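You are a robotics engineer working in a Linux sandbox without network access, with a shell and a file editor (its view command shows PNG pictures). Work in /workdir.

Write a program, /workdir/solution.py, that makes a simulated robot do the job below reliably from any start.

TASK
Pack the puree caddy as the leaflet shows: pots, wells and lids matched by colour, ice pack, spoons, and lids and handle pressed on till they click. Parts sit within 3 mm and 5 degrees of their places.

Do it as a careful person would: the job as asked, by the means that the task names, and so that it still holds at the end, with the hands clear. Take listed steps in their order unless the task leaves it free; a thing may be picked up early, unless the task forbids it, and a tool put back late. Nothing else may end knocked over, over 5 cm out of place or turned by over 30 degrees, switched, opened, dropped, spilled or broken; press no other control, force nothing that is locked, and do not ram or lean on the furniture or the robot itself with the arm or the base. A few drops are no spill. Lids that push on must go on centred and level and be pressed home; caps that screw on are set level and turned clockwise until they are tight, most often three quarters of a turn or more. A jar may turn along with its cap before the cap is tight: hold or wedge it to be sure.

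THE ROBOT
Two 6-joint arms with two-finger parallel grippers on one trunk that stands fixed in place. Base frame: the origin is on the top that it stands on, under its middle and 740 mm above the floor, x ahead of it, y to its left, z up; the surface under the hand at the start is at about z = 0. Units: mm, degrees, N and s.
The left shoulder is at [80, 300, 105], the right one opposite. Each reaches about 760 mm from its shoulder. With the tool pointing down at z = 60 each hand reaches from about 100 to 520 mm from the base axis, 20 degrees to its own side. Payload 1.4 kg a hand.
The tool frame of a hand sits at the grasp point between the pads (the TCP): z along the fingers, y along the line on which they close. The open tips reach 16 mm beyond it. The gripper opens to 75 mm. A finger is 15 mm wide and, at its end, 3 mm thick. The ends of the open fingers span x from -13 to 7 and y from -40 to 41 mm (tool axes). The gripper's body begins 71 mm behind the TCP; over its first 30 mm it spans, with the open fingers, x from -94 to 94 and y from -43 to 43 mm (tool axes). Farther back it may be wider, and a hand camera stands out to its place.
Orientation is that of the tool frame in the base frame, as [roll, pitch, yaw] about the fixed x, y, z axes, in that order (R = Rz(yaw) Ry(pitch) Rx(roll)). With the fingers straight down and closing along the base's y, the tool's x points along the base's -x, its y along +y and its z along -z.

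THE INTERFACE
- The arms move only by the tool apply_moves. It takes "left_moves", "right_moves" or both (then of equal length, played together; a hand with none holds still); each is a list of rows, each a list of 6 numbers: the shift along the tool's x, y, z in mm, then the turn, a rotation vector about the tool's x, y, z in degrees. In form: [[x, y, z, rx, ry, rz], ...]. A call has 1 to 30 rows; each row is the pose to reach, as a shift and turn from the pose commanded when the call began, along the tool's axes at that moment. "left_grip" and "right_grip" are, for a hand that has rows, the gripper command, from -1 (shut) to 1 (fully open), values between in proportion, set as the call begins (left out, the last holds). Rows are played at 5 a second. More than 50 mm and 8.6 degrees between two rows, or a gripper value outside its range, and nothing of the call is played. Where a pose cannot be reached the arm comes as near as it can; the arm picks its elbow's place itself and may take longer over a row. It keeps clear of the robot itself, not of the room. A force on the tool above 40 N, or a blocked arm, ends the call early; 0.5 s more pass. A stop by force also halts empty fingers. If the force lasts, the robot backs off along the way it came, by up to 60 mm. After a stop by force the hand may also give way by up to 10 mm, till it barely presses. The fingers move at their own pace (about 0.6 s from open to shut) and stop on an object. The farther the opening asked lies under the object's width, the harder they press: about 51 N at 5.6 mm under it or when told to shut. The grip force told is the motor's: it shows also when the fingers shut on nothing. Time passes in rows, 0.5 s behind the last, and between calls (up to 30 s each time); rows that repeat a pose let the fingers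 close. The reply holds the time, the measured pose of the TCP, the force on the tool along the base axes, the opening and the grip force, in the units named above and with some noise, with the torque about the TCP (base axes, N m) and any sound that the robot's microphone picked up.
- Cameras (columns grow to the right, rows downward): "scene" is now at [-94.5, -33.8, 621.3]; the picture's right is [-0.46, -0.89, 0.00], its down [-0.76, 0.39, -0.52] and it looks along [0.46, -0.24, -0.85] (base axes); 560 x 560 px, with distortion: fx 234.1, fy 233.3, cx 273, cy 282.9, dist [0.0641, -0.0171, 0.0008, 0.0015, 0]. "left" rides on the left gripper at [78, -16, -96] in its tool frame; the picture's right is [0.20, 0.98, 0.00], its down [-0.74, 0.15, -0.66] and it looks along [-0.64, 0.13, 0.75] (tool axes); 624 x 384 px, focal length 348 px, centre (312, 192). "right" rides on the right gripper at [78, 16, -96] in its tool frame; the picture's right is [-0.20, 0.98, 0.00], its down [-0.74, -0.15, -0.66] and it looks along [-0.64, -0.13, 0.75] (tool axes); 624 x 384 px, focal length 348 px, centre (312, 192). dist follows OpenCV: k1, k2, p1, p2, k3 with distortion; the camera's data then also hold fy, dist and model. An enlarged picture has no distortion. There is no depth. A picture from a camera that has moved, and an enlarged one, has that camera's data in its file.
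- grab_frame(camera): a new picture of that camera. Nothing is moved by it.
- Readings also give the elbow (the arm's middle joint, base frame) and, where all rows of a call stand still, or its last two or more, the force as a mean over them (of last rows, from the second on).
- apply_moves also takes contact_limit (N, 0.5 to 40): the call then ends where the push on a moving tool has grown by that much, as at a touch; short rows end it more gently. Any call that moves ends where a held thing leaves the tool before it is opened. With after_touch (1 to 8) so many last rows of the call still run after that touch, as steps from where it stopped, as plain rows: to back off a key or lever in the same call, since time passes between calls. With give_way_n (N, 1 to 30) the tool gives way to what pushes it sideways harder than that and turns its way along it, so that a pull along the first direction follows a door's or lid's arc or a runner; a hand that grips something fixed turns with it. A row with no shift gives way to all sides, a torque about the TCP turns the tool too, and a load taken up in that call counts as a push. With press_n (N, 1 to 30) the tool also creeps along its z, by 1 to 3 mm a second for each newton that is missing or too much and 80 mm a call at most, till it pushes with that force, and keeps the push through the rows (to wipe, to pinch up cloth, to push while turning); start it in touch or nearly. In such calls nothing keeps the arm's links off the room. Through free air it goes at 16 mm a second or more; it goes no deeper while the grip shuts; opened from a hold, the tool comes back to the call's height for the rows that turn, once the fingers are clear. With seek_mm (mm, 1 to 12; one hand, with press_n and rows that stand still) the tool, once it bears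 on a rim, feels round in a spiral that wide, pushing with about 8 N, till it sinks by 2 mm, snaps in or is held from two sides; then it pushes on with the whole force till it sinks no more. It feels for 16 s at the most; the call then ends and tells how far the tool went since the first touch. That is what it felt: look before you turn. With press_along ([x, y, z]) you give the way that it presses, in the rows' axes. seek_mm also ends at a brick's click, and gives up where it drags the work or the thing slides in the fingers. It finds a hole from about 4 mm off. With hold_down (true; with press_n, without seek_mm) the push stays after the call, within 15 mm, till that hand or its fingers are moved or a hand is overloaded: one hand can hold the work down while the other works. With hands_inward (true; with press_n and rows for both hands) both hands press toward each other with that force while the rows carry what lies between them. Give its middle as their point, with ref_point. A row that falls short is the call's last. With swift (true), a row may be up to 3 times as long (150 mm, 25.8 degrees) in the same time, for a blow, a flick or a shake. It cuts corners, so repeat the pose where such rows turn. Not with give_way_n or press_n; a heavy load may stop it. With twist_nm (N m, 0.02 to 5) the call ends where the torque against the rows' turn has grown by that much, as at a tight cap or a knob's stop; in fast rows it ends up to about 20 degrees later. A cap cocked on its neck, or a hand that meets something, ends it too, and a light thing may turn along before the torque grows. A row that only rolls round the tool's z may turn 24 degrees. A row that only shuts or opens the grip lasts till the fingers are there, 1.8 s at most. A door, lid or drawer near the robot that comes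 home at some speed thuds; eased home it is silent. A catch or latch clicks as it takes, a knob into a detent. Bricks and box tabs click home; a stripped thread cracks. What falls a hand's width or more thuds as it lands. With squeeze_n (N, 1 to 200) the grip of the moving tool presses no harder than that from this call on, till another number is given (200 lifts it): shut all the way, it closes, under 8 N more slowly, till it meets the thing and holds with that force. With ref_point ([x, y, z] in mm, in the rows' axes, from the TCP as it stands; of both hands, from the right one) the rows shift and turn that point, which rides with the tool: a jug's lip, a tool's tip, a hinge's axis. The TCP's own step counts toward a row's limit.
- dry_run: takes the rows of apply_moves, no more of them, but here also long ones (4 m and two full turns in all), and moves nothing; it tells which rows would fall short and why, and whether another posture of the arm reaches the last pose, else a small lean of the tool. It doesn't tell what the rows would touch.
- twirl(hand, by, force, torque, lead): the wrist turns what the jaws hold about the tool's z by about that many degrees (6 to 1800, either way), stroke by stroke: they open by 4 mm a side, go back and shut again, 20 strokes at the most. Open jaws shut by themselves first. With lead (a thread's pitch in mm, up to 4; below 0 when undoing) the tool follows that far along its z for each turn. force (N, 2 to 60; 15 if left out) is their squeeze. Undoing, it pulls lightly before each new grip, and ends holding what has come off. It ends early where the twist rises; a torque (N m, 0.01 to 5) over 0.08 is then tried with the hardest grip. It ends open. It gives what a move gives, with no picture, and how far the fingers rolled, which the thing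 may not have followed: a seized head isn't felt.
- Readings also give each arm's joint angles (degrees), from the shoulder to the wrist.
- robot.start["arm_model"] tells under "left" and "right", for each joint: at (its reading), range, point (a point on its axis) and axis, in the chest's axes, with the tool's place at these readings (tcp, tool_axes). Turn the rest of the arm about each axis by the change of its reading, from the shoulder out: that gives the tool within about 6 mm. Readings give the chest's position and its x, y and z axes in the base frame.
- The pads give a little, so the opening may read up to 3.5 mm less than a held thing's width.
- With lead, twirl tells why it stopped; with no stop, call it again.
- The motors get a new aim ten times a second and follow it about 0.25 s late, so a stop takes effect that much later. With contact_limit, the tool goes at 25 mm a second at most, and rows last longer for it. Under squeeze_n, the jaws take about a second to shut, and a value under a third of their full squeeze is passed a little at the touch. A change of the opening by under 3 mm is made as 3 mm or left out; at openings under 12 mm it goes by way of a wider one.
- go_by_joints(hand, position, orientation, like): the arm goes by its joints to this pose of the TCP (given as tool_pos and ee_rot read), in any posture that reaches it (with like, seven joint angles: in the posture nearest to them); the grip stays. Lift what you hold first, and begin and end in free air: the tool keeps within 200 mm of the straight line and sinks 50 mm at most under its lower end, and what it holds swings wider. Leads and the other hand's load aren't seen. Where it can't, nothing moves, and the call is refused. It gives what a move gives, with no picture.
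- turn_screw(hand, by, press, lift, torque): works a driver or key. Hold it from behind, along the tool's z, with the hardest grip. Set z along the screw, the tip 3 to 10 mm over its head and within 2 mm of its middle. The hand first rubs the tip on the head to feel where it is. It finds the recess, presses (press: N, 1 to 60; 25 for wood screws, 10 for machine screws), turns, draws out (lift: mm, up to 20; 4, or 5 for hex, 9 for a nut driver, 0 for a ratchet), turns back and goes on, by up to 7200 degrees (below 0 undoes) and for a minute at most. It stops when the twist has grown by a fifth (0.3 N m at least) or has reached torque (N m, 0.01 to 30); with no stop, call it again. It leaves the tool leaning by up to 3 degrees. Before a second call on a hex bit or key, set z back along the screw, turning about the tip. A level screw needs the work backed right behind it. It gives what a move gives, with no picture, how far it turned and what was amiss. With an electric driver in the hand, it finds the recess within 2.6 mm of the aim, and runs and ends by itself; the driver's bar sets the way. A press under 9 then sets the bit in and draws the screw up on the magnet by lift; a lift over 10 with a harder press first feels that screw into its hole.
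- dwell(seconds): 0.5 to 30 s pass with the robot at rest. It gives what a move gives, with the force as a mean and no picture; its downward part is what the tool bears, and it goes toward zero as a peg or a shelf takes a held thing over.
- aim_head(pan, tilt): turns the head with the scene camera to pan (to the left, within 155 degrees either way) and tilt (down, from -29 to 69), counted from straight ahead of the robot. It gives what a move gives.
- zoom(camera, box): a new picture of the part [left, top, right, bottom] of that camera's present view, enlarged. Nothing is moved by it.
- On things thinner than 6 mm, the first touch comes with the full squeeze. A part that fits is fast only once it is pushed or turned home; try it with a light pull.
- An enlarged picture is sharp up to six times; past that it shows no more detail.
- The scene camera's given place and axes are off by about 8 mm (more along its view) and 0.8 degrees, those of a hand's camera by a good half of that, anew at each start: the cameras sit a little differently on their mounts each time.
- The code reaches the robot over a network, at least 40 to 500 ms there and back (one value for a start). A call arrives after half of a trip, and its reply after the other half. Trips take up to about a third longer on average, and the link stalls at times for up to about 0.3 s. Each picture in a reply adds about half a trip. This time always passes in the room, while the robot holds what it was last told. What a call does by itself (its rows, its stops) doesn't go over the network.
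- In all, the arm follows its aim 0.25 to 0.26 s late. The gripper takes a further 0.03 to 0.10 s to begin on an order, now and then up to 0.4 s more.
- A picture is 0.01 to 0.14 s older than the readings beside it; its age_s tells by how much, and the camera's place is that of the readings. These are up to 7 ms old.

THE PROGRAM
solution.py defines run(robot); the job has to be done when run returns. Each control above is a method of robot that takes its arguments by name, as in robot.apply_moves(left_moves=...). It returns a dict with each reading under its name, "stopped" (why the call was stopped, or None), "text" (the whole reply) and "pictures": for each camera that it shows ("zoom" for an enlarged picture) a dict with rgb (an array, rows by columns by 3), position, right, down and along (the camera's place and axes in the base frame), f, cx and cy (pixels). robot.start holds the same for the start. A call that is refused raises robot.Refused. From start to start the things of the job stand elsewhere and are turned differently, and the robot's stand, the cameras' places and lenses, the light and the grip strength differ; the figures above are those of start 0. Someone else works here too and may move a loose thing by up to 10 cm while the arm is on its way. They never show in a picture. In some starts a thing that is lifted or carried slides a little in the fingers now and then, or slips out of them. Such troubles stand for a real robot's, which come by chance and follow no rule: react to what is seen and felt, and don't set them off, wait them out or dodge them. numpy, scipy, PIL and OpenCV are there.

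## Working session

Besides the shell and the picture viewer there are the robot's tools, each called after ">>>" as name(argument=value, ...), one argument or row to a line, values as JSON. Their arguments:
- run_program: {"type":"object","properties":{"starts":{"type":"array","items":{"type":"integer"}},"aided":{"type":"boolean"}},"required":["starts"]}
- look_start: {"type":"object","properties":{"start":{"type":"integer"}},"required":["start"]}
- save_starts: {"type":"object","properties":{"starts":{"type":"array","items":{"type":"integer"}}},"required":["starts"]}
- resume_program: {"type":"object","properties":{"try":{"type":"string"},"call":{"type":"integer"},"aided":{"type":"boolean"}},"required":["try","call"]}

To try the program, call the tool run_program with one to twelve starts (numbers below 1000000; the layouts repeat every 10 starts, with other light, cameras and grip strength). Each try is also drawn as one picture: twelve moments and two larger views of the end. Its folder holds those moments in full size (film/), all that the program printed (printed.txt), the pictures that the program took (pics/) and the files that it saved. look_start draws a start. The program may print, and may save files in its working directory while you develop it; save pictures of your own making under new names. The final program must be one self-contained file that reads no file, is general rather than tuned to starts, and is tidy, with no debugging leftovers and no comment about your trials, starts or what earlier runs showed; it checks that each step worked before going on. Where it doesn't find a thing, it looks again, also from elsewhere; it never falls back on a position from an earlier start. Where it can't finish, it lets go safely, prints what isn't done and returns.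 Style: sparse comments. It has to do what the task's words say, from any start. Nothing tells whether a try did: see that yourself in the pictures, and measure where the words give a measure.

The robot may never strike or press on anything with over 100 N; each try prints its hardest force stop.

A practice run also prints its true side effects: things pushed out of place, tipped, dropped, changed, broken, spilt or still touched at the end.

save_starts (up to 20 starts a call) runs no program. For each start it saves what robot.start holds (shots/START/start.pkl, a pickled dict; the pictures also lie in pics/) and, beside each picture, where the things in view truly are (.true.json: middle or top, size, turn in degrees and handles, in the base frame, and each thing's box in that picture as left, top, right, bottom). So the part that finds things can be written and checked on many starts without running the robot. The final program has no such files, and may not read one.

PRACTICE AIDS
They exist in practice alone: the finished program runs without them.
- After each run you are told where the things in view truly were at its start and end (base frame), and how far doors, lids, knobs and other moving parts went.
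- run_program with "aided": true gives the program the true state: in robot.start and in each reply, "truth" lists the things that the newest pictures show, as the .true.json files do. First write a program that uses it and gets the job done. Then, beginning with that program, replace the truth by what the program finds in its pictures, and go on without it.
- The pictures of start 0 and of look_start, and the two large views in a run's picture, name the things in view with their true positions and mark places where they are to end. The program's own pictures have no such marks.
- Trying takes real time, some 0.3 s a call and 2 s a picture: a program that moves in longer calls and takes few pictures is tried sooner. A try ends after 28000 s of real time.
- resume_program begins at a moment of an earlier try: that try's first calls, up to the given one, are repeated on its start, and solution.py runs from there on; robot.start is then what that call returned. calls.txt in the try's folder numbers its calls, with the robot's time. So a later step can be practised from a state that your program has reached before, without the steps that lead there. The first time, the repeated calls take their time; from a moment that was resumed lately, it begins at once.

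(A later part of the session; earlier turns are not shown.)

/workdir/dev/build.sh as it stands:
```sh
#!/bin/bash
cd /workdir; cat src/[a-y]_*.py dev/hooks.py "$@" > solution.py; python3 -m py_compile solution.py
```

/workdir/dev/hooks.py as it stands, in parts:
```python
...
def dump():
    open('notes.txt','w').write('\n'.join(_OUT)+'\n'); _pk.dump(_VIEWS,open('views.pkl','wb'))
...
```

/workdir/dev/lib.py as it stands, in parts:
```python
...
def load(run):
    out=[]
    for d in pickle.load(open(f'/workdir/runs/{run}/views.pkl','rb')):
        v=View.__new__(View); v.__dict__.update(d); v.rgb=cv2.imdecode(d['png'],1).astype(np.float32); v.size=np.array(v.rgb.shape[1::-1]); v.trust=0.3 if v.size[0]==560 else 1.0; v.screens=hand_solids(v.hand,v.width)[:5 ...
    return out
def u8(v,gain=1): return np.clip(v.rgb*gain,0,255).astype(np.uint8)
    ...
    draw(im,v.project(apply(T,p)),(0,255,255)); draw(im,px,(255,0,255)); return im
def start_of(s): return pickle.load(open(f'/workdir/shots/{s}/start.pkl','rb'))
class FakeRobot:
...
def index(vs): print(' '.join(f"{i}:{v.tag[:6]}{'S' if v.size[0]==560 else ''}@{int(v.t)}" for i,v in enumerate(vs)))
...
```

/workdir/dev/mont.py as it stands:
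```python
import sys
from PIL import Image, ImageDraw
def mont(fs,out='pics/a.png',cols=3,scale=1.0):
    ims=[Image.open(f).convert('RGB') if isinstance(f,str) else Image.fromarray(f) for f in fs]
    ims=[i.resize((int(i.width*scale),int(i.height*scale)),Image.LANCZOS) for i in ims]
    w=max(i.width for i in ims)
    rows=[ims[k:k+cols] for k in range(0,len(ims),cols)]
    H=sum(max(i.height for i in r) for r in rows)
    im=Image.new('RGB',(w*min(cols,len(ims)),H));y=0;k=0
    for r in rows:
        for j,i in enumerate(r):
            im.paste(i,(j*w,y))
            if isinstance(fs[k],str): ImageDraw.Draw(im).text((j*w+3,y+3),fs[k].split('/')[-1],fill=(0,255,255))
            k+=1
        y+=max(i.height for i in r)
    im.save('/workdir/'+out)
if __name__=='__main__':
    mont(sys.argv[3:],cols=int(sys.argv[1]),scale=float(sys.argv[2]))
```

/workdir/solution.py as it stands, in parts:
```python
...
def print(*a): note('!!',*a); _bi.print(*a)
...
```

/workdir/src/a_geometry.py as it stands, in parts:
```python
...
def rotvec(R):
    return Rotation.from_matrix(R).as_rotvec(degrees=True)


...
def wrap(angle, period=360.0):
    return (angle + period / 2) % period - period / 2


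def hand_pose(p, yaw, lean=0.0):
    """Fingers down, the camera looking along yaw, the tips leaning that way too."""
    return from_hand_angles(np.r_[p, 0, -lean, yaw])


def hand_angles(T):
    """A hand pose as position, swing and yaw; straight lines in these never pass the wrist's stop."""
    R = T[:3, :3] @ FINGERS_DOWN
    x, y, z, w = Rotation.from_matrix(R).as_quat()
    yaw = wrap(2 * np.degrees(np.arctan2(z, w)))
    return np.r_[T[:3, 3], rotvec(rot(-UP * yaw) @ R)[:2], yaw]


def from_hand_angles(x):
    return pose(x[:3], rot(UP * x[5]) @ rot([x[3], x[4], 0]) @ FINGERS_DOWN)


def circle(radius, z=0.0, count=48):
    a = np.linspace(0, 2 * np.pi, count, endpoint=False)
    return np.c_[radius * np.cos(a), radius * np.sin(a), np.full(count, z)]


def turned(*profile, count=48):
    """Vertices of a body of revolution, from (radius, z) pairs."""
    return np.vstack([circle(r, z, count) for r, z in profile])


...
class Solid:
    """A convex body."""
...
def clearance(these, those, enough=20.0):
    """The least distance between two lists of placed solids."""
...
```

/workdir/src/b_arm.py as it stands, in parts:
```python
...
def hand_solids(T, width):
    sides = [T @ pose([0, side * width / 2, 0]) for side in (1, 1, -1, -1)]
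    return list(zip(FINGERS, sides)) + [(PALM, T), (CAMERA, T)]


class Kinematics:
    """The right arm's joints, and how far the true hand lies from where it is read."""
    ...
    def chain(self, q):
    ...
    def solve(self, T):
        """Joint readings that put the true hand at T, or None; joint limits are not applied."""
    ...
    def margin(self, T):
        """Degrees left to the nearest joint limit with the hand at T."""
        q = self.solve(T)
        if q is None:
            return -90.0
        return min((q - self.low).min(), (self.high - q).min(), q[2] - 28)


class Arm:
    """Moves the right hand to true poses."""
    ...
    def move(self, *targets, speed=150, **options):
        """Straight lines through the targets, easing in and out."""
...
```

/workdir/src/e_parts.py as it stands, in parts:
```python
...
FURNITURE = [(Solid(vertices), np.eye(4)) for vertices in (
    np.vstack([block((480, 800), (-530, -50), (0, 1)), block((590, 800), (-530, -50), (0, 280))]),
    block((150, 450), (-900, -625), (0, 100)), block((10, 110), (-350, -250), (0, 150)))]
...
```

View /workdir/start0/pics/000_scene.png

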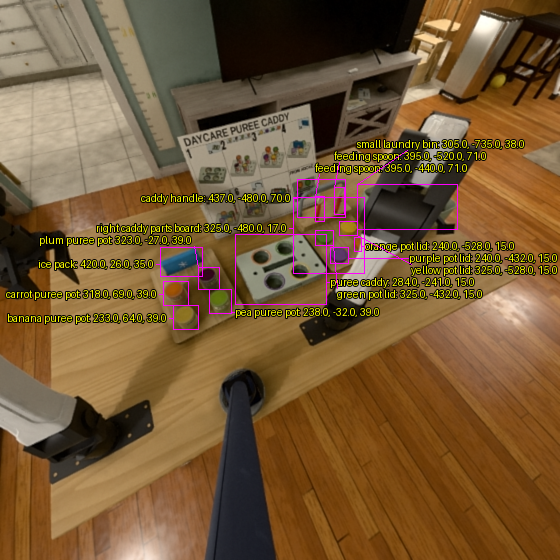

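```bash
cd /workdir; ls runs | tail -30; ls runs/014_start21; grep -v '^ *[0-9]*    ' runs/014_start21/notes.txt | head -30 | cut -c1-260; echo; head -50 runs/014_start6/notes.txt | cut -c1-220
```

```text
002_start1
003_start0
004_start0
005_start0
005_start1
005_start2
005_start3
006_start2
007_start1
007_start9
008_start1
009_start0
009_start4
010_start0
011_start0
012_start0
012_start1
013_start1
013_start2
013_start3
013_start5
014_start2
014_start21
014_start24
014_start6
014_start7
014_start8
calls.txt
film
film.png
notes.txt
pics
printed.txt
solution.py
views.pkl
   0 survey cart[323,53,14,-112] peat[244,-49,14,-91] plut[329,-43,14,-71] bant[238,47,14,-51] oradNone gred[324,-439,9,-94] purd[239,-440,9,-94] yeld[325,-535,9,-94] icek[426,11,4,-86] farn[397,-527,11,-89] nean[395,-447,11,-89] hane[436,-484,13,-89]
  30 !! no visit [215.2,-240.,90.,0.,-22.,0.]
  36 !! no visit [284.7,-189.6,100.,-0.,-22.,-90.]
  43 cal [284.9,-239.6,30.] -94.85 14 [2.9,3.4,3.6,1.2,1.1,1.3]
  43 survey cart[337,57,14,-113] peat[257,-43,14,-92] plut[341,-39,14,-72] bant[252,53,14,-52] oradNone gred[331,-434,9,-95] purd[246,-434,9,-95] yeld[330,-530,9,-95] icek[439,14,4,-87] farn[402,-523,11,-90] nean[402,-443,11,-90] hane[441,-481,13,-90]
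  48 survey cart[337,57,14,-113] peat[257,-43,14,-92] plut[341,-39,14,-72] bant[252,53,14,-52] orad[245,-530,9,-95] gred[331,-434,9,-95] purd[246,-434,9,-95] yeld[330,-530,9,-95] icek[439,14,4,-87] farn[402,-523,11,-90] nean[402,-443,11,-90] hane[441,-481,13,-
  50 == carrot pot [336.8,57.2,14.] -112.85 yaw 27 lean 10 twist 0
  53 !! moved ice pack [1.9,-1.2,-0.2,4.6]
  71   measure_held [-1.1,0.4,1.4,0.,-0.5,-0.]
  77   caddy_views [-0.,0.,0.,-0.1,0.6,0.,-0.1,-0.1,0.1]
  77   measure_held [0.5,0.7,-1.2,0.1,0.6,-0.]
  91   lower True [0.7,0.8,-1.3,0.,-0.1,0.2] [2.6,0.3,10.]
  96   caddy_views [0.,-0.,-0.,0.1,0.8,-0.4,-0.,-0.1,0.1]
  96   inspect [1.,-0.4,-0.6,-0.1,0.2,0.] 0.66 126.00 0.00
  97 == pea pot [256.6,-42.7,13.8] -91.85 yaw 18 lean 0 twist 0
 101 !! moved ice pack [4.4,2.2,-0.,-1.4]
 114   measure_held [-0.5,0.7,-0.,-0.,-0.3,-0.]
 119   caddy_views [-0.,0.,0.,-0.4,0.2,0.,-0.,-0.1,0.]
 119   measure_held [0.7,0.6,-0.6,-0.1,0.3,0.]
 132   lower True [-0.,-0.1,-1.2,0.1,-0.2,0.1] [3.1,0.1,10.4]
 136   caddy_views [-0.,-0.,-0.,-0.2,0.7,-0.5,0.,-0.1,0.2]
 136   inspect [-0.6,0.1,-0.8,0.2,0.5,0.] 0.97 222.00 0.00
 138 == plum pot [342.1,-38.8,12.2] -71.85 yaw 48 lean 0 twist 0
 143 !! moved ice pack [-8.3,-4.,-0.3,-3.7]
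 143 == plum pot [342.7,-38.3,11.8] -71.85 yaw 48 lean 0 twist 0
 158   measure_held [-0.3,0.6,-0.5,-0.2,-0.5,-0.]
 162   caddy_views [-0.1,0.,-0.,-0.5,0.5,-0.2,-0.1,-0.,0.1]
 162   measure_held [0.9,0.4,-0.3,0.2,0.6,0.]
 179   lower True [0.4,-0.4,-1.4,0.1,-0.1,-0.3] [1.6,-0.1,9.]
 183   caddy_views [0.,0.,-0.,0.1,0.2,-0.5,-0.1,-0.1,-0.2]

   0 survey cart[326,80,14,-117] peat[237,-13,14,-96] plut[322,-16,14,-77] bant[241,83,14,-56] oradNone gred[326,-424,9,-88] purd[241,-428,9,-88] yeld[330,-520,9,-88] icek[424,28,4,-92] farn[400,-510,11,-88] nean[396,-43
  15 !! cal [214.5,-242.2,30.] -89.56
  15 !! no visit [134.5,-372.2,130.,0.,0.,50.]
  15 !! no visit [154.6,-322.2,80.,0.,8.,45.]
  27 !! no visit [170.9,-263.7,70.,0.,0.,25.]
  27 !! no visit [141.4,-243.8,145.,0.,0.,0.]
  33 !! no visit [151.4,-243.8,90.,0.,-22.,0.]
  39 !! no visit [219.7,-193.9,100.,-0.,-22.,-90.]
  42 !! no visit [230.2,-153.8,135.,-0.,-20.,-70.]
  45 cal [220.3,-244.1,30.] -90.93 9 [2.7,2.6,1.2,0.6,0.7,1.5]
  45 survey cart[344,73,14,-119] peat[253,-17,14,-98] plut[337,-23,14,-79] bant[259,78,14,-58] oradNone gred[329,-431,9,-90] purd[244,-432,9,-90] yeld[330,-527,9,-90] icek[440,18,4,-94] farn[401,-519,11,-89] nean[400,-43
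  51 survey cart[344,73,14,-119] peat[253,-17,14,-98] plut[337,-23,14,-79] bant[259,78,14,-58] orad[245,-528,9,-91] gred[329,-431,9,-90] purd[244,-432,9,-90] yeld[330,-527,9,-90] icek[440,18,4,-94] farn[401,-519,11,-89] 
  54 == carrot pot [343.9,72.6,13.9] -118.62 yaw 31 lean 10 twist 0
  70   measure_held [0.3,0.6,-0.1,-0.,-0.,0.]
  77   caddy_views [-0.,-0.1,0.,0.1,0.4,-0.1,-0.,-0.1,0.1]
  77   measure_held [-0.7,0.1,-0.3,-0.1,-0.2,0.]
  92   lower True [-0.,0.5,-0.6,0.1,-0.1,0.1] [1.,-1.4,8.4]
  97   caddy_views [-0.,0.1,-0.,-0.1,0.5,-0.2,-0.,-0.,0.1]
  97   inspect [0.4,-0.4,-0.5,-0.1,0.3,0.] 0.99 170.00 0.00
  99 == pea pot [252.6,-17.3,13.8] -97.62 yaw 12 lean 0 twist 0
 118   measure_held [0.1,0.4,0.,-0.1,0.,-0.]
 123   caddy_views [-0.,-0.1,0.,-0.1,0.5,-0.2,0.1,-0.,0.1]
 123   measure_held [-0.4,0.8,0.,-0.2,-0.2,0.]
 136   lower True [-0.5,0.2,-1.1,0.,0.1,0.2] [0.2,0.8,4.4]
 141   caddy_views [-0.,0.1,-0.,0.,0.4,-0.7,0.1,-0.,0.1]
 141   inspect [-1.3,0.4,-1.,0.3,0.3,0.] 0.96 214.00 0.00
 143 == plum pot [337.6,-22.6,12.1] -78.62 yaw 31 lean 0 twist 0
 160   measure_held [0.1,0.7,-0.9,-0.2,0.1,0.]
 167   caddy_views [0.,-0.1,0.,-0.3,-0.,-0.1,-0.1,-0.1,-0.1]
 167   measure_held [0.4,0.4,0.1,-0.5,-0.2,0.]
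 182   lower True [-0.3,-0.6,-1.,-0.1,0.2,0.] [0.7,-1.1,15.]
 187   caddy_views [-0.,0.1,0.,0.1,0.4,-0.4,-0.1,-0.1,-0.1]
 187   inspect [-0.,-0.,-0.9,0.2,0.5,-0.] 0.99 220.00 0.00
 190 == banana pot [258.5,78.5,14.3] -58.62 yaw -18 lean 0 twist 0
 207   measure_held [-0.4,0.5,0.6,-0.1,-0.4,-0.]
 213   caddy_views [-0.,-0.1,0.,0.6,-0.6,0.3,0.,0.1,-0.2]
 213   measure_held [-0.4,-0.5,-0.6,0.2,0.2,-0.]
 241 !! lower False [0.1,0.2,28.1,0.,0.1,0.4] [-1.5,0.2,-0.3]
 255   caddy_views [0.,0.,-0.,0.5,-0.5,0.7,0.,0.1,-0.2]
 255   measure_held [0.1,0.1,-0.,0.1,-0.,0.]
 290 !! lower False [0.6,-0.,30.6,0.,-0.,0.1] [-0.3,1.1,-0.6]
 303   caddy_views [-0.,-0.,-0.,0.6,-0.4,0.6,0.1,0.1,-0.2]
 303   measure_held [0.1,-0.1,-0.2,0.,0.2,1.]
 332 !! lower False [-0.6,0.4,26.3,0.1,0.2,0.6] [-0.7,-1.1,-0.4]
 347   caddy_views [-0.,0.,0.,0.5,-0.4,0.5,0.1,0.1,-0.2]
 347   measure_held [0.3,0.3,0.1,-0.,0.1,0.]
 380 !! lower False [0.1,-0.7,33.1,0.1,-0.,0.2] [0.,-0.1,-1.2]
 394   caddy_views [0.,-0.,-0.,0.4,-0.6,0.3,0.,0.1,-0.1]
 394   measure_held [-0.2,-0.,-0.3,-0.,-0.,0.]
 423 !! lower False [-0.7,0.2,27.7,0.1,0.,0.] [-0.3,0.7,-1.1]
```

```bash
cd /workdir; awk '$0 ~ / 2[12][0-9]\.[0-9]/' runs/014_start6/calls.txt | head -30 | cut -c1-200; head -3 runs/014_start6/calls.txt | cut -c1-200; cat dev/exp4.py | head -30
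```

```text
173 212.5 s apply_moves
174 213.6 s apply_moves
175 213.8 s grab_frame
176 214.0 s zoom
177 215.3 s apply_moves
178 216.4 s apply_moves
179 217.5 s apply_moves
180 218.6 s apply_moves
181 219.7 s apply_moves
182 220.6 s apply_moves
183 221.5 s apply_moves
184 222.3 s apply_moves
185 223.2 s apply_moves
186 224.1 s apply_moves
187 225.0 s apply_moves
188 225.9 s apply_moves
189 226.8 s apply_moves
190 227.6 s apply_moves
191 228.5 s apply_moves
192 229.4 s apply_moves
1 0.1 s zoom
2 0.8 s zoom
3 1.2 s zoom
def run(robot):
    try:
        j=Job(robot); j.calibrate(); arm=j.arm
        note(j.colours,j.caddy[:3,3],yaw_of(j.caddy),len(j.misses),j.misses.std(0))
        tr=truths(robot,j); tc=tr['puree caddy']; W=j.caddy@inv(upright(tc['centre'][:2]+[30],tc['yaw']))
        tp=lambda n: W@upright(tr[n]['centre'][:2]+[tr[n]['foot_top_z'][0]],tr[n]['yaw'])
        def K(v,tag,**kw): keep(v,tag,white=v.white,hand=arm.pose,width=arm.width,q=arm.q,W=W,tr=tr,caddy=j.caddy,**kw); return v
        for v in j.first: K(v,'first')
        pots=[pot(PUREES[c],w) for c,w in zip(j.colours,WELLS)]; lids=[lid(c,w) for c,w in zip(j.colours,WELLS)]
        ice=ice_pack(); sp=[spoon('far spoon',52),spoon('near spoon',-52)]; h=handle()
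        for p in pots: p.pose=tp(p.name.replace(' ',' puree '))
        for p in lids: p.pose=tp(p.name.replace(' ',' pot ')); p.twists=[(a,0) for a in range(0,360,20)]
        ice.pose=tp('ice pack'); ice.sunk=10; sp[0].pose=tp('feeding spoon'); sp[1].pose=tp('feeding spoon2'); h.pose=tp('caddy handle'); h.sunk=20; h.twists=[(0,0),(180,5)]
        for p in sp: p.sunk=22
        j.rack=h.pose.copy(); j.parts=pots+lids+[ice]+sp+[h]
        for p in [pots[1],lids[1],ice,sp[0],h]:
            (yaw,lean),twist=j.choose_grasp(p); note('==',p.name,yaw,lean,twist)
            back=pose([10,0,-55])
            arm.grip(min(75,p.width+30)); j.travel(j.eased(p.grasp(p.pose,yaw,lean)@back))
            v=K(j.close_view(p,p.pose),p.name+' look',T=None) if 0 else K(j.close_view(p,p.pose),p.name+' look',P=p.pose); old=p.pose
            s=K(j.scene_view(apply(p.pose,p.look.middle),110),p.name+' look s',P=p.pose)
            note('found',j.find(p,[v] if p.round else [v,s]),gap(old,p.pose))
            G=p.grasp(p.pose,yaw,lean)
            arm.move(G@pose([0,0,-22]),width=p.width+14); arm.settle(G@pose([0,0,-22]),tolerance=1.2); 
            off=arm.command@inv(arm.pose)
            arm.play([off@G@pose([0,0,-z]) for z in (16,10,4,4)]); note(' arrive',gap(G,arm.pose))
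            note(' settle',arm.settle(G),gap(G,arm.pose),arm.force)
            v=K(j.close_view(p,p.pose),p.name+' pre',P=p.pose); old=p.pose; note('found',j.find(p,[v]),gap(old,p.pose))
            arm.grip(0,squeeze_n=p.squeeze); note(' grip',arm.width,arm.reply['right_grasp_force'],gap(G,arm.pose),arm.force)
            j.carried=p; j.held=inv(arm.pose)@p.pose; foot=j.held[:3,3]; G=arm.pose
```

```bash
cd /workdir; cat > dev/exp5.py <<'E'
def run(robot):
    S=pickle_start(robot)
    print(robot.start['text'][:900])
    r=robot.dry_run(right_moves=[[0,0,5,0,0,0],[0,0,15,0,0,0],[0,0,30,0,0,0]])
    print(r.keys()); print(r['text'])
    r=robot.apply_moves(right_moves=[[0,0,2,0,0,0],[0,0,4,0,0,0]])
    print(r['text'])
def pickle_start(r): pass
E
cp dev/exp5.py solution.py
```

```text
(no output)
```

>>> resume_program(
  try="014_start6",
  call=190,
)

```text
start 6: the program ran to its end; ended at 229 s after 2 calls; force stops 0; side effects: banana pot is still touched; picture: runs/015_start6/film.png
truly, at the start (base frame, mm): puree caddy middle [293.0, -243.0, 15.0], turned -90.0 degrees; carrot puree pot middle [338.0, 72.0, 39.0], turned -119.0 degrees; pea puree pot middle [247.0, -18.0, 39.0], turned -99.0 degrees; plum puree pot middle [332.0, -24.0, 39.0], turned -79.0 degrees; banana puree pot middle [254.0, 78.0, 39.0], turned -59.0 degrees; ice pack middle [435.0, 17.0, 35.0], turned -94.0 degrees; feeding spoon middle [393.0, -440.0, 71.0], turned -89.0 degrees; feeding spoon middle [394.0, -520.0, 71.0], turned -89.0 degrees; orange pot lid middle [239.0, -529.0, 15.0], turned -89.0 degrees; green pot lid middle [323.0, -432.0, 15.0], turned -89.0 degrees; purple pot lid middle [238.0, -433.0, 15.0], turned -89.0 degrees; yellow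 pot lid middle [324.0, -528.0, 15.0], turned -89.0 degrees; caddy handle middle [435.0, -479.0, 70.0], turned -89.0 degrees; right caddy parts board middle [323.0, -480.0, 17.0], turned -89.0 degrees; small laundry bin middle [305.0, -735.0, 38.0], turned -90.0 degrees; orange t-shirt middle [317.0, -742.0, 33.0], its own corners (two of the hem, then the upper outer ends) [[262.0, -773.0, 6.0], [273.0, -707.0, 6.0], [298.0, -658.0, 8.0], [345.0, -766.0, 5.0]], the middle of its top edge [317.0, -680.0, 31.0], 21% lying open
truly, at the end (base frame, mm): puree caddy middle [214.0, -245.0, 15.0], turned -91.0 degrees; carrot puree pot middle [265.0, -204.0, 31.0], turned -90.0 degrees; pea puree pot middle [262.0, -288.0, 31.0], turned -91.0 degrees; plum puree pot middle [165.0, -202.0, 31.0], turned -92.0 degrees; banana puree pot middle [163.0, -285.0, 60.0], turned -92.0 degrees; ice pack middle [435.0, 17.0, 35.0], turned -94.0 degrees; orange pot lid middle [239.0, -529.0, 15.0], turned -89.0 degrees; green pot lid middle [323.0, -432.0, 15.0], turned -89.0 degrees; purple pot lid middle [238.0, -433.0, 15.0], turned -89.0 degrees; yellow pot lid middle [324.0, -528.0, 15.0], turned -89.0 degrees; caddy handle middle [435.0, -479.0, 70.0], turned -89.0 degrees; right caddy parts board middle [323.0, -480.0, 17.0], turned -89.0 degrees; left caddy parts board middle [335.0, 24.0, 7.0], turned -94.0 degrees; puree caddy leaflet middle [598.0, -338.0, 133.0], turned -95.0 degrees
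time_s: 227.6
left_tool_pos: [399.0, 296.8, 130.6]
left_ee_rot: [-179.6, 0.3, -179.5]
left_wrist_force: [0.3, -0.3, -0.2]
left_torque: [0.0, -0.04, 0.05]
left_width: 74.9
left_grasp_force: 0.1
left_joint angles: [0.3, 24.9, 0.0, 72.9, 82.0, 89.6, 0.7]
left_elbow: [191.2, 298.8, 345.1]
right_tool_pos: [160.4, -281.2, 81.6]
right_ee_rot: [-178.0, -2.3, 128.2]
right_wrist_force: [0.0, -0.9, -0.2]
right_torque: [-0.05, 0.0, 0.03]
right_width: 49.3
right_grasp_force: 21.6
right_joint angles: [-7.2, -29.6, 0.0, 136.7, 76.0, 89.8, 44.5]
right_elbow: [-49.2, -285.9, 335.2]
right hand out of reach, approached as far as the arm can: row 1 (row 1: the arm would meet the robot's body; short by 4.0 mm and 0.0 degrees)
right joints allow a turn about the tool's z of: [0.0, -50.0]
chest position: [0.0, -0.1, 105.1]
chest axes: [[1.0, 0.0, 0.0], [0.0, 1.0, 0.0], [0.0, 0.0, 1.0]]
head pan, tilt: [-29.5, 
dict_keys(['stopped', 'text', 'right hand would fall short', 'pictures'])
right hand would fall short: row 1, 2, 3 (row 1: the arm would meet the robot's body; short by 5.0 mm and 0.0 degrees; no clear posture reaches the last pose from here; it does with the tool turned by [-9.0, 12.0, 1.0] degrees about the base axes)
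time_s: 228.9
left_tool_pos: [399.0, 296.8, 130.6]
left_ee_rot: [-179.6, 0.3, -179.5]
left_wrist_force: [-0.2, -0.2, -0.5]
left_torque: [-0.01, 0.04, -0.06]
left_width: 74.9
left_grasp_force: 0.0
left_joint angles: [0.3, 24.9, 0.0, 72.9, 82.0, 89.6, 0.7]
left_elbow: [191.2, 298.8, 345.1]
right_tool_pos: [160.4, -281.2, 81.6]
right_ee_rot: [-178.0, -2.3, 128.2]
right_wrist_force: [1.1, -0.3, -0.3]
right_torque: [-0.04, 0.02, 0.0]
right_width: 49.3
right_grasp_force: 21.0
right_joint angles: [-7.2, -29.6, 0.0, 136.7, 76.0, 89.8, 44.5]
right_elbow: [-49.2, -285.9, 335.2]
right hand out of reach, approached as far as the arm can: row 2 (row 2: the arm would meet the robot's body; short by 4.0 mm and 0.0 degrees)
right joints allow a turn about the tool's z of: [0.0, -50.0]
chest position: [0.0, -0.1, 105.1]
chest axes: [[1.0, 0.0, 0.0], [0.0, 1.0, 0.0], [0.0, 0.0, 1.0]]
head pan, tilt: [-29.5, 57.6]
```

```bash
cd /workdir; cat > dev/exp5.py <<'E'
def run(robot):
    import pickle
    arm=Arm(robot); kin=arm.kin; rng=np.random.default_rng(0); out=[]
    arm.move(hand_pose([300,-300,170],0))
    kin.values=kin.values*0
    while len(out)<900:
        p=[rng.uniform(90,260),rng.uniform(-420,-130),rng.uniform(35,150)]
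        T=hand_pose(p,rng.uniform(-110,110),rng.uniform(-5,35)*(rng.random()<.6))
        if kin.margin(T)<1 or clearance(hand_solids(T,60),FURNITURE[2:],100)>80: continue
        a,b=hand_angles(arm.command),hand_angles(T)
        mid=b.copy(); mid[:3]=[280,p[1],150]
        rows=[]
        for x in (a+(mid-a)/2,mid,b):
            S=inv(arm.command)@from_hand_angles(x); rows.append([float(v) for v in np.r_[S[:3,3],rotvec(S[:3,:3])]])
        r=robot.dry_run(right_moves=rows)
        out.append((T,r['text']))
    pickle.dump(out,open('dry.pkl','wb'))
    print(*[o[1] for o in out[:12]],sep='\n')
E
dev/build.sh dev/exp5.py
```

```text
(no output)
```

>>> run_program(
  starts=[6],
)

```text
start 6: the program crashed; ended at 169 s after 901 calls; force stops 0; side effects: none; picture: runs/016_start6/film.png
truly, at the start (base frame, mm): puree caddy middle [293.0, -243.0, 15.0], turned -90.0 degrees; carrot puree pot middle [338.0, 72.0, 39.0], turned -119.0 degrees; pea puree pot middle [247.0, -18.0, 39.0], turned -99.0 degrees; plum puree pot middle [332.0, -24.0, 39.0], turned -79.0 degrees; banana puree pot middle [254.0, 78.0, 39.0], turned -59.0 degrees; ice pack middle [435.0, 17.0, 35.0], turned -94.0 degrees; feeding spoon middle [393.0, -440.0, 71.0], turned -89.0 degrees; feeding spoon middle [394.0, -520.0, 71.0], turned -89.0 degrees; orange pot lid middle [239.0, -529.0, 15.0], turned -89.0 degrees; green pot lid middle [323.0, -432.0, 15.0], turned -89.0 degrees; purple pot lid middle [238.0, -433.0, 15.0], turned -89.0 degrees; yellow pot lid middle [324.0, -528.0, 15.0], turned -89.0 degrees; caddy handle middle [435.0, -479.0, 70.0], turned -89.0 degrees; right caddy parts board middle [323.0, -480.0, 17.0], turned -89.0 degrees;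 small laundry bin middle [305.0, -735.0, 38.0], turned -90.0 degrees; orange t-shirt middle [317.0, -742.0, 33.0], its own corners (two of the hem, then the upper outer ends) [[262.0, -773.0, 6.0], [273.0, -707.0, 6.0], [298.0, -658.0, 8.0], [345.0, -766.0, 5.0]], the middle of its top edge [317.0, -680.0, 31.0], 21% lying open
truly, at the end (base frame, mm): puree caddy middle [293.0, -243.0, 15.0], turned -90.0 degrees; carrot puree pot middle [338.0, 72.0, 39.0], turned -119.0 degrees; pea puree pot middle [247.0, -18.0, 39.0], turned -99.0 degrees; plum puree pot middle [332.0, -24.0, 39.0], turned -79.0 degrees; banana puree pot middle [254.0, 78.0, 39.0], turned -59.0 degrees; ice pack middle [435.0, 17.0, 35.0], turned -94.0 degrees; feeding spoon middle [393.0, -440.0, 71.0], turned -89.0 degrees; feeding spoon middle [394.0, -520.0, 71.0], turned -89.0 degrees; orange pot lid middle [239.0, -529.0, 15.0], turned -89.0 degrees; green pot lid middle [323.0, -432.0, 15.0], turned -89.0 degrees; purple pot lid middle [238.0, -433.0, 15.0], turned -89.0 degrees; yellow pot lid middle [324.0, -528.0, 15.0], turned -89.0 degrees; caddy handle middle [435.0, -479.0, 70.0], turned -89.0 degrees; right caddy parts board middle [323.0, -480.0, 17.0], turned -89.0 degrees; puree caddy leaflet middle [598.0, -338.0, 133.0], turned -95.0 degrees; left caddy parts board middle [335.0, 24.0, 7.0], turned -94.0 degrees
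Traceback (most recent call last):
  File "solution.py", line 1358, in run
    print(*[o[1] for o in out[:12]],sep='\n')
    ~~~~~^^^^^^^^^^^^^^^^^^^^^^^^^^^^^^^^^^^^
TypeError: print() got an unexpected keyword argument 'sep'
```

```bash
cd /workdir/dev; cat > an2.py <<'E'
from lib import *
import re,collections
D=pickle.load(open('/workdir/runs/016_start6/dry.pkl','rb'))
print(collections.Counter(re.sub(r'[-\d.]+','#',t)[:130] for T,t in D).most_common(8))
kin=Kinematics(start_of(6)); kin.values=kin.values*0
bad=np.array(["robot's body" in t or 'itself' in t for T,t in D]); other=np.array(['none' not in t for T,t in D])&~bad
print(bad.sum(),other.sum())
X=np.array([hand_angles(T) for T,t in D])
c=np.array([clearance(hand_solids(T,75),FURNITURE[2:],100) for T,t in D])
for lo in range(0,80,8): m=(c>=lo)&(c<lo+8); print(lo,m.sum(),bad[m].sum())
Q=np.array([kin.solve(T) for T,t in D])
for i in np.argsort(-c*bad)[:14]: print(X[i],c[i].round(),Q[i].round(),D[i][1][28:130])
E
python3 an2.py
```

```text
[('every row is in reach', 655), ("right hand would fall short: row # (row #: the arm would meet the robot's body; short by # mm and # degrees; no clear posture reac", 243), ("right hand would fall short: row # (row #: the arm would meet the robot's body; short by # mm and # degrees; another posture of th", 1), ('right hand would fall short: row # (row #: joint # at its end (# is at the shoulder); short by # mm and # degrees; another posture', 1)]
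244 656
0 340 233
8 54 5
16 74 5
24 75 1
32 73 0
40 69 0
48 64 0
56 68 0
64 65 0
72 18 0
[  94.9  -163.2    67.79   -0.      1.14    0.14] 24.0 [ 59. -24. 137.  68.  89.  59.]  row 3 (row 3: the arm would meet the robot's body; short by 12.0 mm and 0.0 degrees; no clear posture
[ 106.04 -196.27   86.      0.      0.     66.85] 23.0 [ 66. -26. 133.  72.  90.  -1.]  row 3 (row 3: the arm would meet the robot's body; short by 13.0 mm and 0.0 degrees; no clear posture
[ 143.35 -319.79  108.25    0.      0.      5.57] 21.0 [ -7. -33. 132.  81.  90. -12.]  row 3 (row 3: the arm would meet the robot's body; short by 9.0 mm and 0.0 degrees; no clear posture 
[  96.12 -198.8    79.47    0.      0.     94.68] 16.0 [ 77. -28. 136.  72.  90. -17.]  row 3 (row 3: the arm would meet the robot's body; short by 12.0 mm and 0.0 degrees; no clear posture
[ 106.09 -221.48   91.56    0.     -2.15   70.82] 16.0 [ 63. -34. 136.  76.  90.  -8.]  row 3 (row 3: the arm would meet the robot's body; short by 24.0 mm and 0.0 degrees; no clear posture
[ 101.42 -406.16   96.47   -0.     -9.09  -59.39] 16.0 [-67. -35. 134.  72.  89.  -8.]  row 3 (row 3: the arm would meet the robot's body; short by 19.0 mm and 0.0 degrees; no clear posture
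[ 107.45 -229.83   77.89   -0.      0.52   85.95] 13.0 [ 66. -33. 139.  75.  90. -20.]  row 3 (row 3: the arm would meet the robot's body; short by 17.0 mm and 0.0 degrees; no clear posture
[  98.23 -204.35   76.08    0.      0.     73.3 ] 13.0 [ 70. -28. 137.  71.  90.  -4.]  row 3 (row 3: the arm would meet the robot's body; short by 30.0 mm and 0.0 degrees; no clear posture
[ 108.22 -219.5    68.92    0.      3.28   68.18] 10.0 [ 62. -27. 138.  72.  90.  -6.]  row 3 (row 3: the arm would meet the robot's body; short by 33.0 mm and 0.0 degrees; no clear posture
[ 131.53 -312.46  103.86    0.      0.      5.54] 9.0 [ -4. -36. 134.  82.  90. -10.]  row 3 (row 3: the arm would meet the robot's body; short by 27.0 mm and 0.0 degrees; no clear posture
[ 126.44 -284.17   82.11    0.      0.     -1.29] 8.0 [  8. -37. 139.  78.  90.   9.]  row 3 (row 3: the arm would meet the robot's body; short by 11.0 mm and 0.0 degrees; no clear posture
[ 112.97 -211.44   70.16    0.      0.     57.99] 7.0 [ 59. -28. 138.  70.  90.   1.]  row 3 (row 3: the arm would meet the robot's body; short by 37.0 mm and 0.0 degrees; no clear posture
[ 164.69 -251.4    69.01    0.      0.     18.37] 6.0 [ 23. -25. 137.  68.  90.   5.]  row 3 (row 3: the arm would meet the robot's body; short by 12.0 mm and 0.0 degrees; no clear posture
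[ 164.69 -280.42   98.07    0.    -10.64   40.71] 5.0 [ 14. -39. 135.  74.  85. -27.]  row 3 (row 3: the arm would meet the robot's body; short by 5.0 mm and 0.0 degrees; no clear posture 
```

```bash
cd /workdir/dev; cat >> an2.py <<'E'
print(kin.base, kin.points)
near=np.flatnonzero(c<40)
from scipy.optimize import minimize
def cl(sol): return np.array([clearance(hand_solids(D[i][0],75),sol,60) for i in near])
for name,sol in dict(cyl=lambda r,h:[(Solid(turned((r,0),(r,h),count=16)+[80,-300,0]),np.eye(4))],
   ).items():
    for r in (5,20,35):
      for h in (60,100,130,160,200):
        d=cl(sol(r,h)); b=bad[near]
        th=np.sort(d[b]); best=min(((d[b]>t).sum()+(d[~b]<=t).sum(),t) for t in np.arange(0,60,1.)); print(name,r,h,best,'maxbad',th[-3:], 'good below', (d[~b]<th[-1]).sum())
E
python3 an2.py | tail -22
```

```text
[ 164.69 -280.42   98.07    0.    -10.64   40.71] 5.0 [ 14. -39. 135.  74.  85. -27.]  row 3 (row 3: the arm would meet the robot's body; short by 5.0 mm and 0.0 degrees; no clear posture 
[  60.  -300.1   64.2] [[  60.  -300.1   64.2]
 [  70.3 -317.2  105.1]
 [  73.4 -322.4  369.1]
 [ 203.5 -538.5  370.8]
 [ 223.5 -571.8  296.4]
 [ 202.7 -537.9  261.5]]
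cyl 5 60 (np.int64(83), np.float64(59.0)) maxbad [60. 60. 60.] good below 18
cyl 5 100 (np.int64(55), np.float64(45.0)) maxbad [60. 60. 60.] good below 107
cyl 5 130 (np.int64(52), np.float64(33.0)) maxbad [50.01 50.28 60.  ] good below 184
cyl 5 160 (np.int64(78), np.float64(28.0)) maxbad [48.23 49.24 60.  ] good below 239
cyl 5 200 (np.int64(97), np.float64(23.0)) maxbad [48.23 49.24 60.  ] good below 252
cyl 20 60 (np.int64(84), np.float64(47.0)) maxbad [60. 60. 60.] good below 82
cyl 20 100 (np.int64(68), np.float64(31.0)) maxbad [60. 60. 60.] good below 205
cyl 20 130 (np.int64(55), np.float64(19.0)) maxbad [42.96 44.69 55.49] good below 256
cyl 20 160 (np.int64(72), np.float64(15.0)) maxbad [34.27 34.64 55.04] good below 300
cyl 20 200 (np.int64(91), np.float64(8.0)) maxbad [33.37 34.27 55.04] good below 312
cyl 35 60 (np.int64(90), np.float64(34.0)) maxbad [60. 60. 60.] good below 151
cyl 35 100 (np.int64(83), np.float64(22.0)) maxbad [59.49 59.59 60.  ] good below 278
cyl 35 130 (np.int64(67), np.float64(8.0)) maxbad [40.83 42.91 42.96] good below 251
cyl 35 160 (np.int64(69), np.float64(1.0)) maxbad [20.19 20.47 40.34] good below 293
cyl 35 200 (np.int64(91), np.float64(2.0)) maxbad [18.5  19.3  40.34] good below 312
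```

```bash
cd /workdir/dev; cat > an2.py <<'E'
from lib import *
import re,collections
D=pickle.load(open('/workdir/runs/016_start6/dry.pkl','rb'))
kin=Kinematics(start_of(6)); kin.values=kin.values*0
bad=np.array(["robot's body" in t for T,t in D])
X=np.array([hand_angles(T) for T,t in D])
Q=np.array([kin.solve(T) for T,t in D])
# distance of points fixed in the tool from the base axis / upper arm
def feats(T,q):
    J=kin.chain(q)[2]; return J
from scipy.optimize import differential_evolution
Ts=np.array([T for T,t in D]); Js=np.array([kin.chain(q)[2] for q in Q])
def seg(P,a,b):
    t=np.clip(((P-a)*(b-a)).sum(-1)/((b-a)**2).sum(-1),0,1); return norm(P-a-t[...,None]*(b-a),axis=-1)
def pt(p): return Ts[:,:3,:3]@np.array(p,float)+Ts[:,:3,3]
r=norm(X[:,:2]-[60,-300],axis=1); rel=wrap(X[:,5]-np.degrees(np.arctan2(X[:,1]+300,X[:,0]-60)))
im=np.full((620,1260,3),255,np.uint8)
for k,(lo,hi) in enumerate([(35,70),(70,110),(110,150)]):
    for i in np.flatnonzero((X[:,2]>=lo)&(X[:,2]<hi)):
        cv2.circle(im,(int(k*420+210+rel[i]*1.7),int(600-(r[i]-20)*3)),4,(255,0,0) if bad[i] else (0,140,0),-1 if abs(X[i,4])<8 else 1)
    for rr in range(40,220,20): cv2.putText(im,str(rr),(k*420,600-(rr-20)*3),0,.4,(0,0,0))
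    for a in (-90,-45,0,45,90): cv2.putText(im,str(a),(int(k*420+205+a*1.7),612),0,.4,(0,0,0))
cv2.imwrite('../pics/a.png',im[...,::-1])
E
python3 an2.py
```

```text
(no output)
```

View /workdir/pics/a.png

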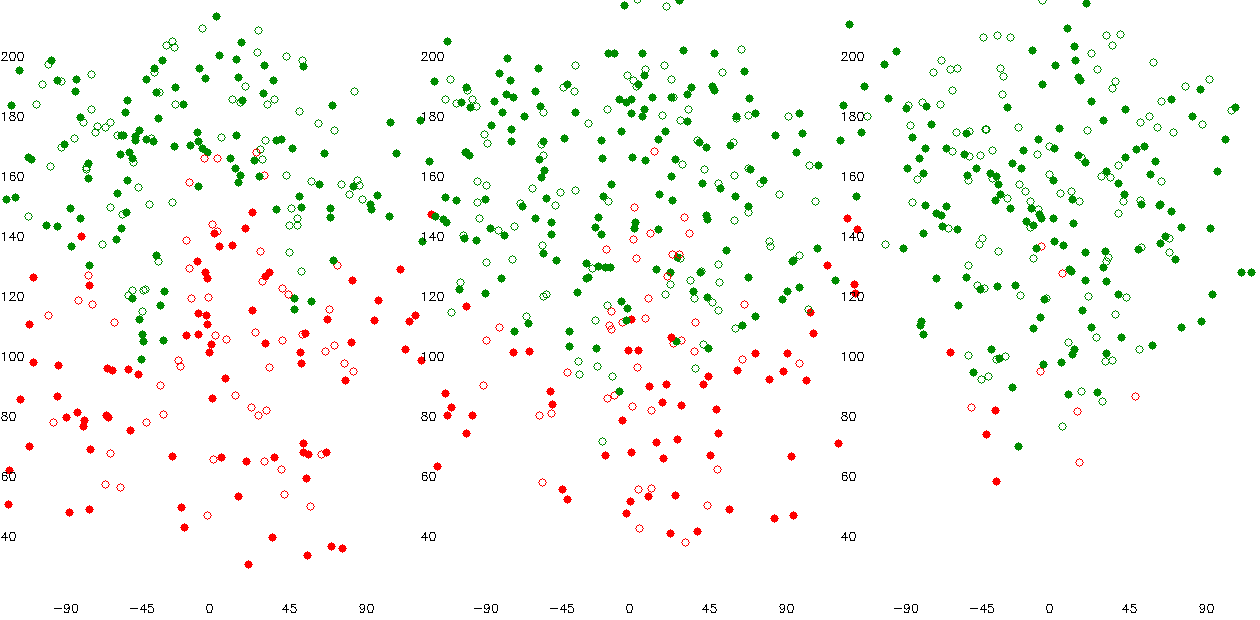

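```bash
cd /workdir/dev; cat > t.py <<'E'
from lib import *
vs=load('014_start21'); index(vs)
ims=[u8(v) for v in vs if v.part=='banana pot'][:6]
mont(ims,'pics/a.png',3,0.75)
E
python3 t.py; cat mont.py
```

```text
0:find_cS@0 1:find_cS@0 2:surveyS@0 3:surveyS@0 4:surveyS@0 5:sighti@12 6:track_S@12 7:sighti@14 8:sighti@17 9:track_S@17 10:sighti@19 11:sighti@21 12:sighti@23 13:track_S@23 14:sighti@26 15:sighti@29 16:sighti@30 17:track_S@30 18:sighti@33 19:sighti@36 20:track_S@36 21:sighti@39 22:sighti@41 23:sighti@43 24:track_S@43 25:surveyS@43 26:surveyS@43 27:surveyS@43 28:survey@43 29:surveyS@48 30:surveyS@48 31:surveyS@48 32:survey@48 33:check_@53 34:check_S@53 35:pick@64 36:pick@71 37:pickS@71 38:caddy_@77 39:track_S@77 40:caddy_@96 41:track_S@96 42:check_@101 43:check_S@101 44:pick@108 45:pick@114 46:pickS@114 47:caddy_@119 48:track_S@119 49:caddy_@136 50:track_S@136 51:check_@143 52:check_S@143 53:check_@146 54:check_S@146 55:pick@151 56:pick@158 57:pickS@158 58:caddy_@162 59:track_S@162 60:caddy_@183 61:track_S@183 62:check_@190 63:check_S@190 64:surveyS@190 65:surveyS@190 66:surveyS@190 67:survey@190 68:surveyS@193 69:surveyS@193 70:surveyS@193 71:survey@193 72:check_@198 73:check_S@198 74:surveyS@198 75:surveyS@198 76:surveyS@198 77:survey@198 78:check_@202 79:check_S@202 80:surveyS@202 81:surveyS@202 82:surveyS@202 83:survey@202 84:surveyS@206 85:surveyS@206 86:surveyS@206 87:survey@206 88:check_@210 89:check_S@210 90:surveyS@210 91:surveyS@210 92:surveyS@210 93:survey@210 94:surveyS@214 95:surveyS@214 96:surveyS@214 97:survey@214 98:check_@218 99:check_S@218 100:surveyS@218 101:surveyS@218 102:surveyS@218 103:survey@218 104:surveyS@222 105:surveyS@222 106:surveyS@222 107:survey@222 108:check_@226 109:check_S@226 110:surveyS@231 111:surveyS@231 112:surveyS@231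 113:survey@231 114:check_@236 115:check_S@236 116:pick@252 117:pick@256 118:pickS@256 119:caddy_@266 120:track_S@266 121:caddy_@286 122:track_S@286 123:check_@295 124:check_S@295 125:surveyS@295 126:surveyS@295 127:surveyS@295 128:survey@295 129:check_@299 130:check_S@299 131:surveyS@299 132:surveyS@299 133:surveyS@299 134:survey@299 135:surveyS@303 136:surveyS@303 137:surveyS@303 138:survey@303 139:check_@308 140:check_S@308 141:surveyS@308 142:surveyS@308 143:surveyS@308 144:survey@308 145:check_@313 146:check_S@313 147:surveyS@313 148:surveyS@313 149:surveyS@313 150:survey@313 151:check_@318 152:check_S@318 153:surveyS@318 154:surveyS@318 155:surveyS@318 156:survey@318 157:check_@322 158:check_S@322 159:surveyS@328 160:surveyS@328 161:surveyS@328 162:survey@328 163:check_@332 164:check_S@332 165:surveyS@332 166:surveyS@332 167:surveyS@332 168:survey@332 169:check_@337 170:check_S@337 171:surveyS@337 172:surveyS@337 173:surveyS@337 174:survey@337 175:check_@342 176:check_S@342 177:surveyS@342 178:surveyS@342 179:surveyS@342 180:survey@342 181:check_@346 182:check_S@346 183:surveyS@346 184:surveyS@346 185:surveyS@346 186:survey@346 187:check_@351 188:check_S@351 189:surveyS@351 190:surveyS@351 191:surveyS@351 192:survey@351 193:check_@356 194:check_S@356
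import sys
from PIL import Image, ImageDraw
def mont(fs,out='pics/a.png',cols=3,scale=1.0):
    ims=[Image.open(f).convert('RGB') if isinstance(f,str) else Image.fromarray(f) for f in fs]
    ims=[i.resize((int(i.width*scale),int(i.height*scale)),Image.LANCZOS) for i in ims]
    w=max(i.width for i in ims)
    rows=[ims[k:k+cols] for k in range(0,len(ims),cols)]
    H=sum(max(i.height for i in r) for r in rows)
    im=Image.new('RGB',(w*min(cols,len(ims)),H));y=0;k=0
    for r in rows:
        for j,i in enumerate(r):
            im.paste(i,(j*w,y))
            if isinstance(fs[k],str): ImageDraw.Draw(im).text((j*w+3,y+3),fs[k].split('/')[-1],fill=(0,255,255))
            k+=1
        y+=max(i.height for i in r)
    im.save('/workdir/'+out)
if __name__=='__main__':
    mont(sys.argv[3:],cols=int(sys.argv[1]),scale=float(sys.argv[2]))
```

View /workdir/pics/a.png

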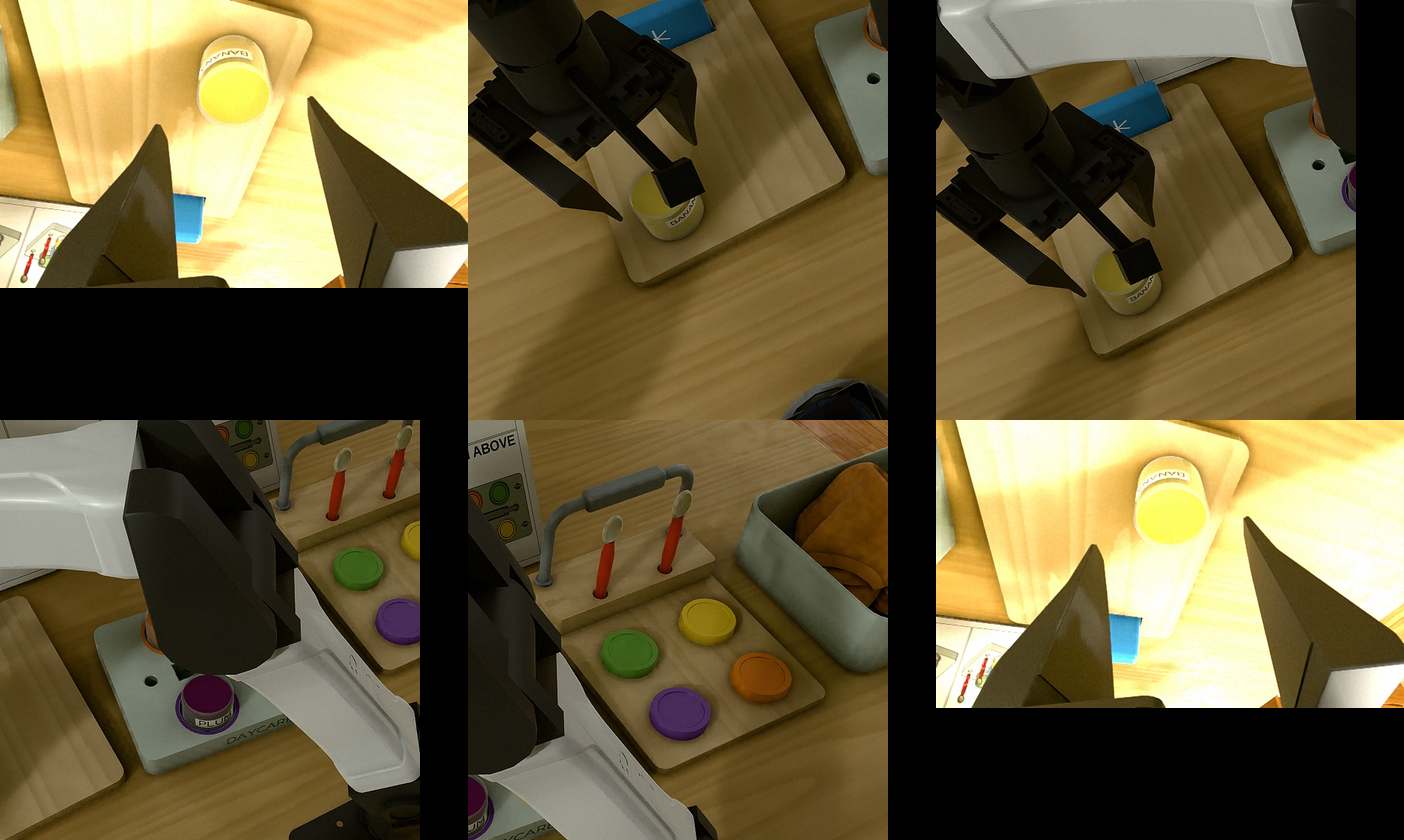

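>>> save_starts(
  starts=[20,21,22,23,24,25,26,27,28,30,31,32,33,34,35,36,37,38,40,41],
)

```text
shots/20: start.pkl, pics/000_scene.true.json, pics/000_right.true.json, pics/000_left.true.json
shots/21: start.pkl, pics/000_scene.true.json, pics/000_right.true.json, pics/000_left.true.json
shots/22: start.pkl, pics/000_scene.true.json, pics/000_right.true.json, pics/000_left.true.json
shots/23: start.pkl, pics/000_scene.true.json, pics/000_right.true.json, pics/000_left.true.json
shots/24: start.pkl, pics/000_scene.true.json, pics/000_right.true.json, pics/000_left.true.json
shots/25: start.pkl, pics/000_scene.true.json, pics/000_right.true.json, pics/000_left.true.json
shots/26: start.pkl, pics/000_scene.true.json, pics/000_right.true.json, pics/000_left.true.json
start 27: the simulator could not run this start; take another
shots/28: start.pkl, pics/000_scene.true.json, pics/000_right.true.json, pics/000_left.true.json
shots/30: start.pkl, pics/000_scene.true.json, pics/000_right.true.json, pics/000_left.true.json
shots/31: start.pkl, pics/000_scene.true.json, pics/000_right.true.json, pics/000_left.true.json
shots/32: start.pkl, pics/000_scene.true.json, pics/000_right.true.json, pics/000_left.true.json
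shots/33: start.pkl, pics/000_scene.true.json, pics/000_right.true.json, pics/000_left.true.json
shots/34: start.pkl, pics/000_scene.true.json, pics/000_right.true.json, pics/000_left.true.json
shots/35: start.pkl, pics/000_scene.true.json, pics/000_right.true.json, pics/000_left.true.json
shots/36: start.pkl, pics/000_scene.true.json, pics/000_right.true.json, pics/000_left.true.json
shots/37: start.pkl, pics/000_scene.true.json, pics/000_right.true.json, pics/000_left.true.json
shots/38: start.pkl, pics/000_scene.true.json, pics/000_right.true.json, pics/000_left.true.json
shots/40: start.pkl, pics/000_scene.true.json, pics/000_right.true.json, pics/000_left.true.json
shots/41: start.pkl, pics/000_scene.true.json, pics/000_right.true.json, pics/000_left.true.json
```

>>> save_starts(
  starts=[42,43,44,45,46,47,48,50,51,52,53,54,55,56,57,58,60,61,62,63],
)

```text
shots/42: start.pkl, pics/000_scene.true.json, pics/000_right.true.json, pics/000_left.true.json
start 43: the simulator could not run this start; take another
shots/44: start.pkl, pics/000_scene.true.json, pics/000_right.true.json, pics/000_left.true.json
shots/45: start.pkl, pics/000_scene.true.json, pics/000_right.true.json, pics/000_left.true.json
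shots/46: start.pkl, pics/000_scene.true.json, pics/000_right.true.json, pics/000_left.true.json
shots/47: start.pkl, pics/000_scene.true.json, pics/000_right.true.json, pics/000_left.true.json
shots/48: start.pkl, pics/000_scene.true.json, pics/000_right.true.json, pics/000_left.true.json
shots/50: start.pkl, pics/000_scene.true.json, pics/000_right.true.json, pics/000_left.true.json
shots/51: start.pkl, pics/000_scene.true.json, pics/000_right.true.json, pics/000_left.true.json
shots/52: start.pkl, pics/000_scene.true.json, pics/000_right.true.json, pics/000_left.true.json
start 53: the simulator could not run this start; take another
shots/54: start.pkl, pics/000_scene.true.json, pics/000_right.true.json, pics/000_left.true.json
shots/55: start.pkl, pics/000_scene.true.json, pics/000_right.true.json, pics/000_left.true.json
shots/56: start.pkl, pics/000_scene.true.json, pics/000_right.true.json, pics/000_left.true.json
shots/57: start.pkl, pics/000_scene.true.json, pics/000_right.true.json, pics/000_left.true.json
shots/58: start.pkl, pics/000_scene.true.json, pics/000_right.true.json, pics/000_left.true.json
shots/60: start.pkl, pics/000_scene.true.json, pics/000_right.true.json, pics/000_left.true.json
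shots/61: start.pkl, pics/000_scene.true.json, pics/000_right.true.json, pics/000_left.true.json
shots/62: start.pkl, pics/000_scene.true.json, pics/000_right.true.json, pics/000_left.true.json
shots/63: start.pkl, pics/000_scene.true.json, pics/000_right.true.json, pics/000_left.true.json
```

```bash
cd /workdir/dev; cat > t.py <<'E'
from lib import *
import os
S=sorted(int(d) for d in os.listdir('/workdir/shots') if os.path.exists(f'/workdir/shots/{d}/start.pkl'))
ims=[];ims2=[]
for s in S:
    st=start_of(s); P=st['pictures']
    a=cv2.resize(P['right']['rgb'],(156,96),interpolation=cv2.INTER_AREA).copy(); b=cv2.resize(P['scene']['rgb'][170:350,140:400],(156,108),interpolation=cv2.INTER_AREA)
    cv2.putText(a,str(s),(60,90),0,.5,(0,255,255))
    ims.append(np.vstack([a,b]))
mont(ims,'pics/a.png',12,1)
E
python3 t.py
```

```text
(no output)
```

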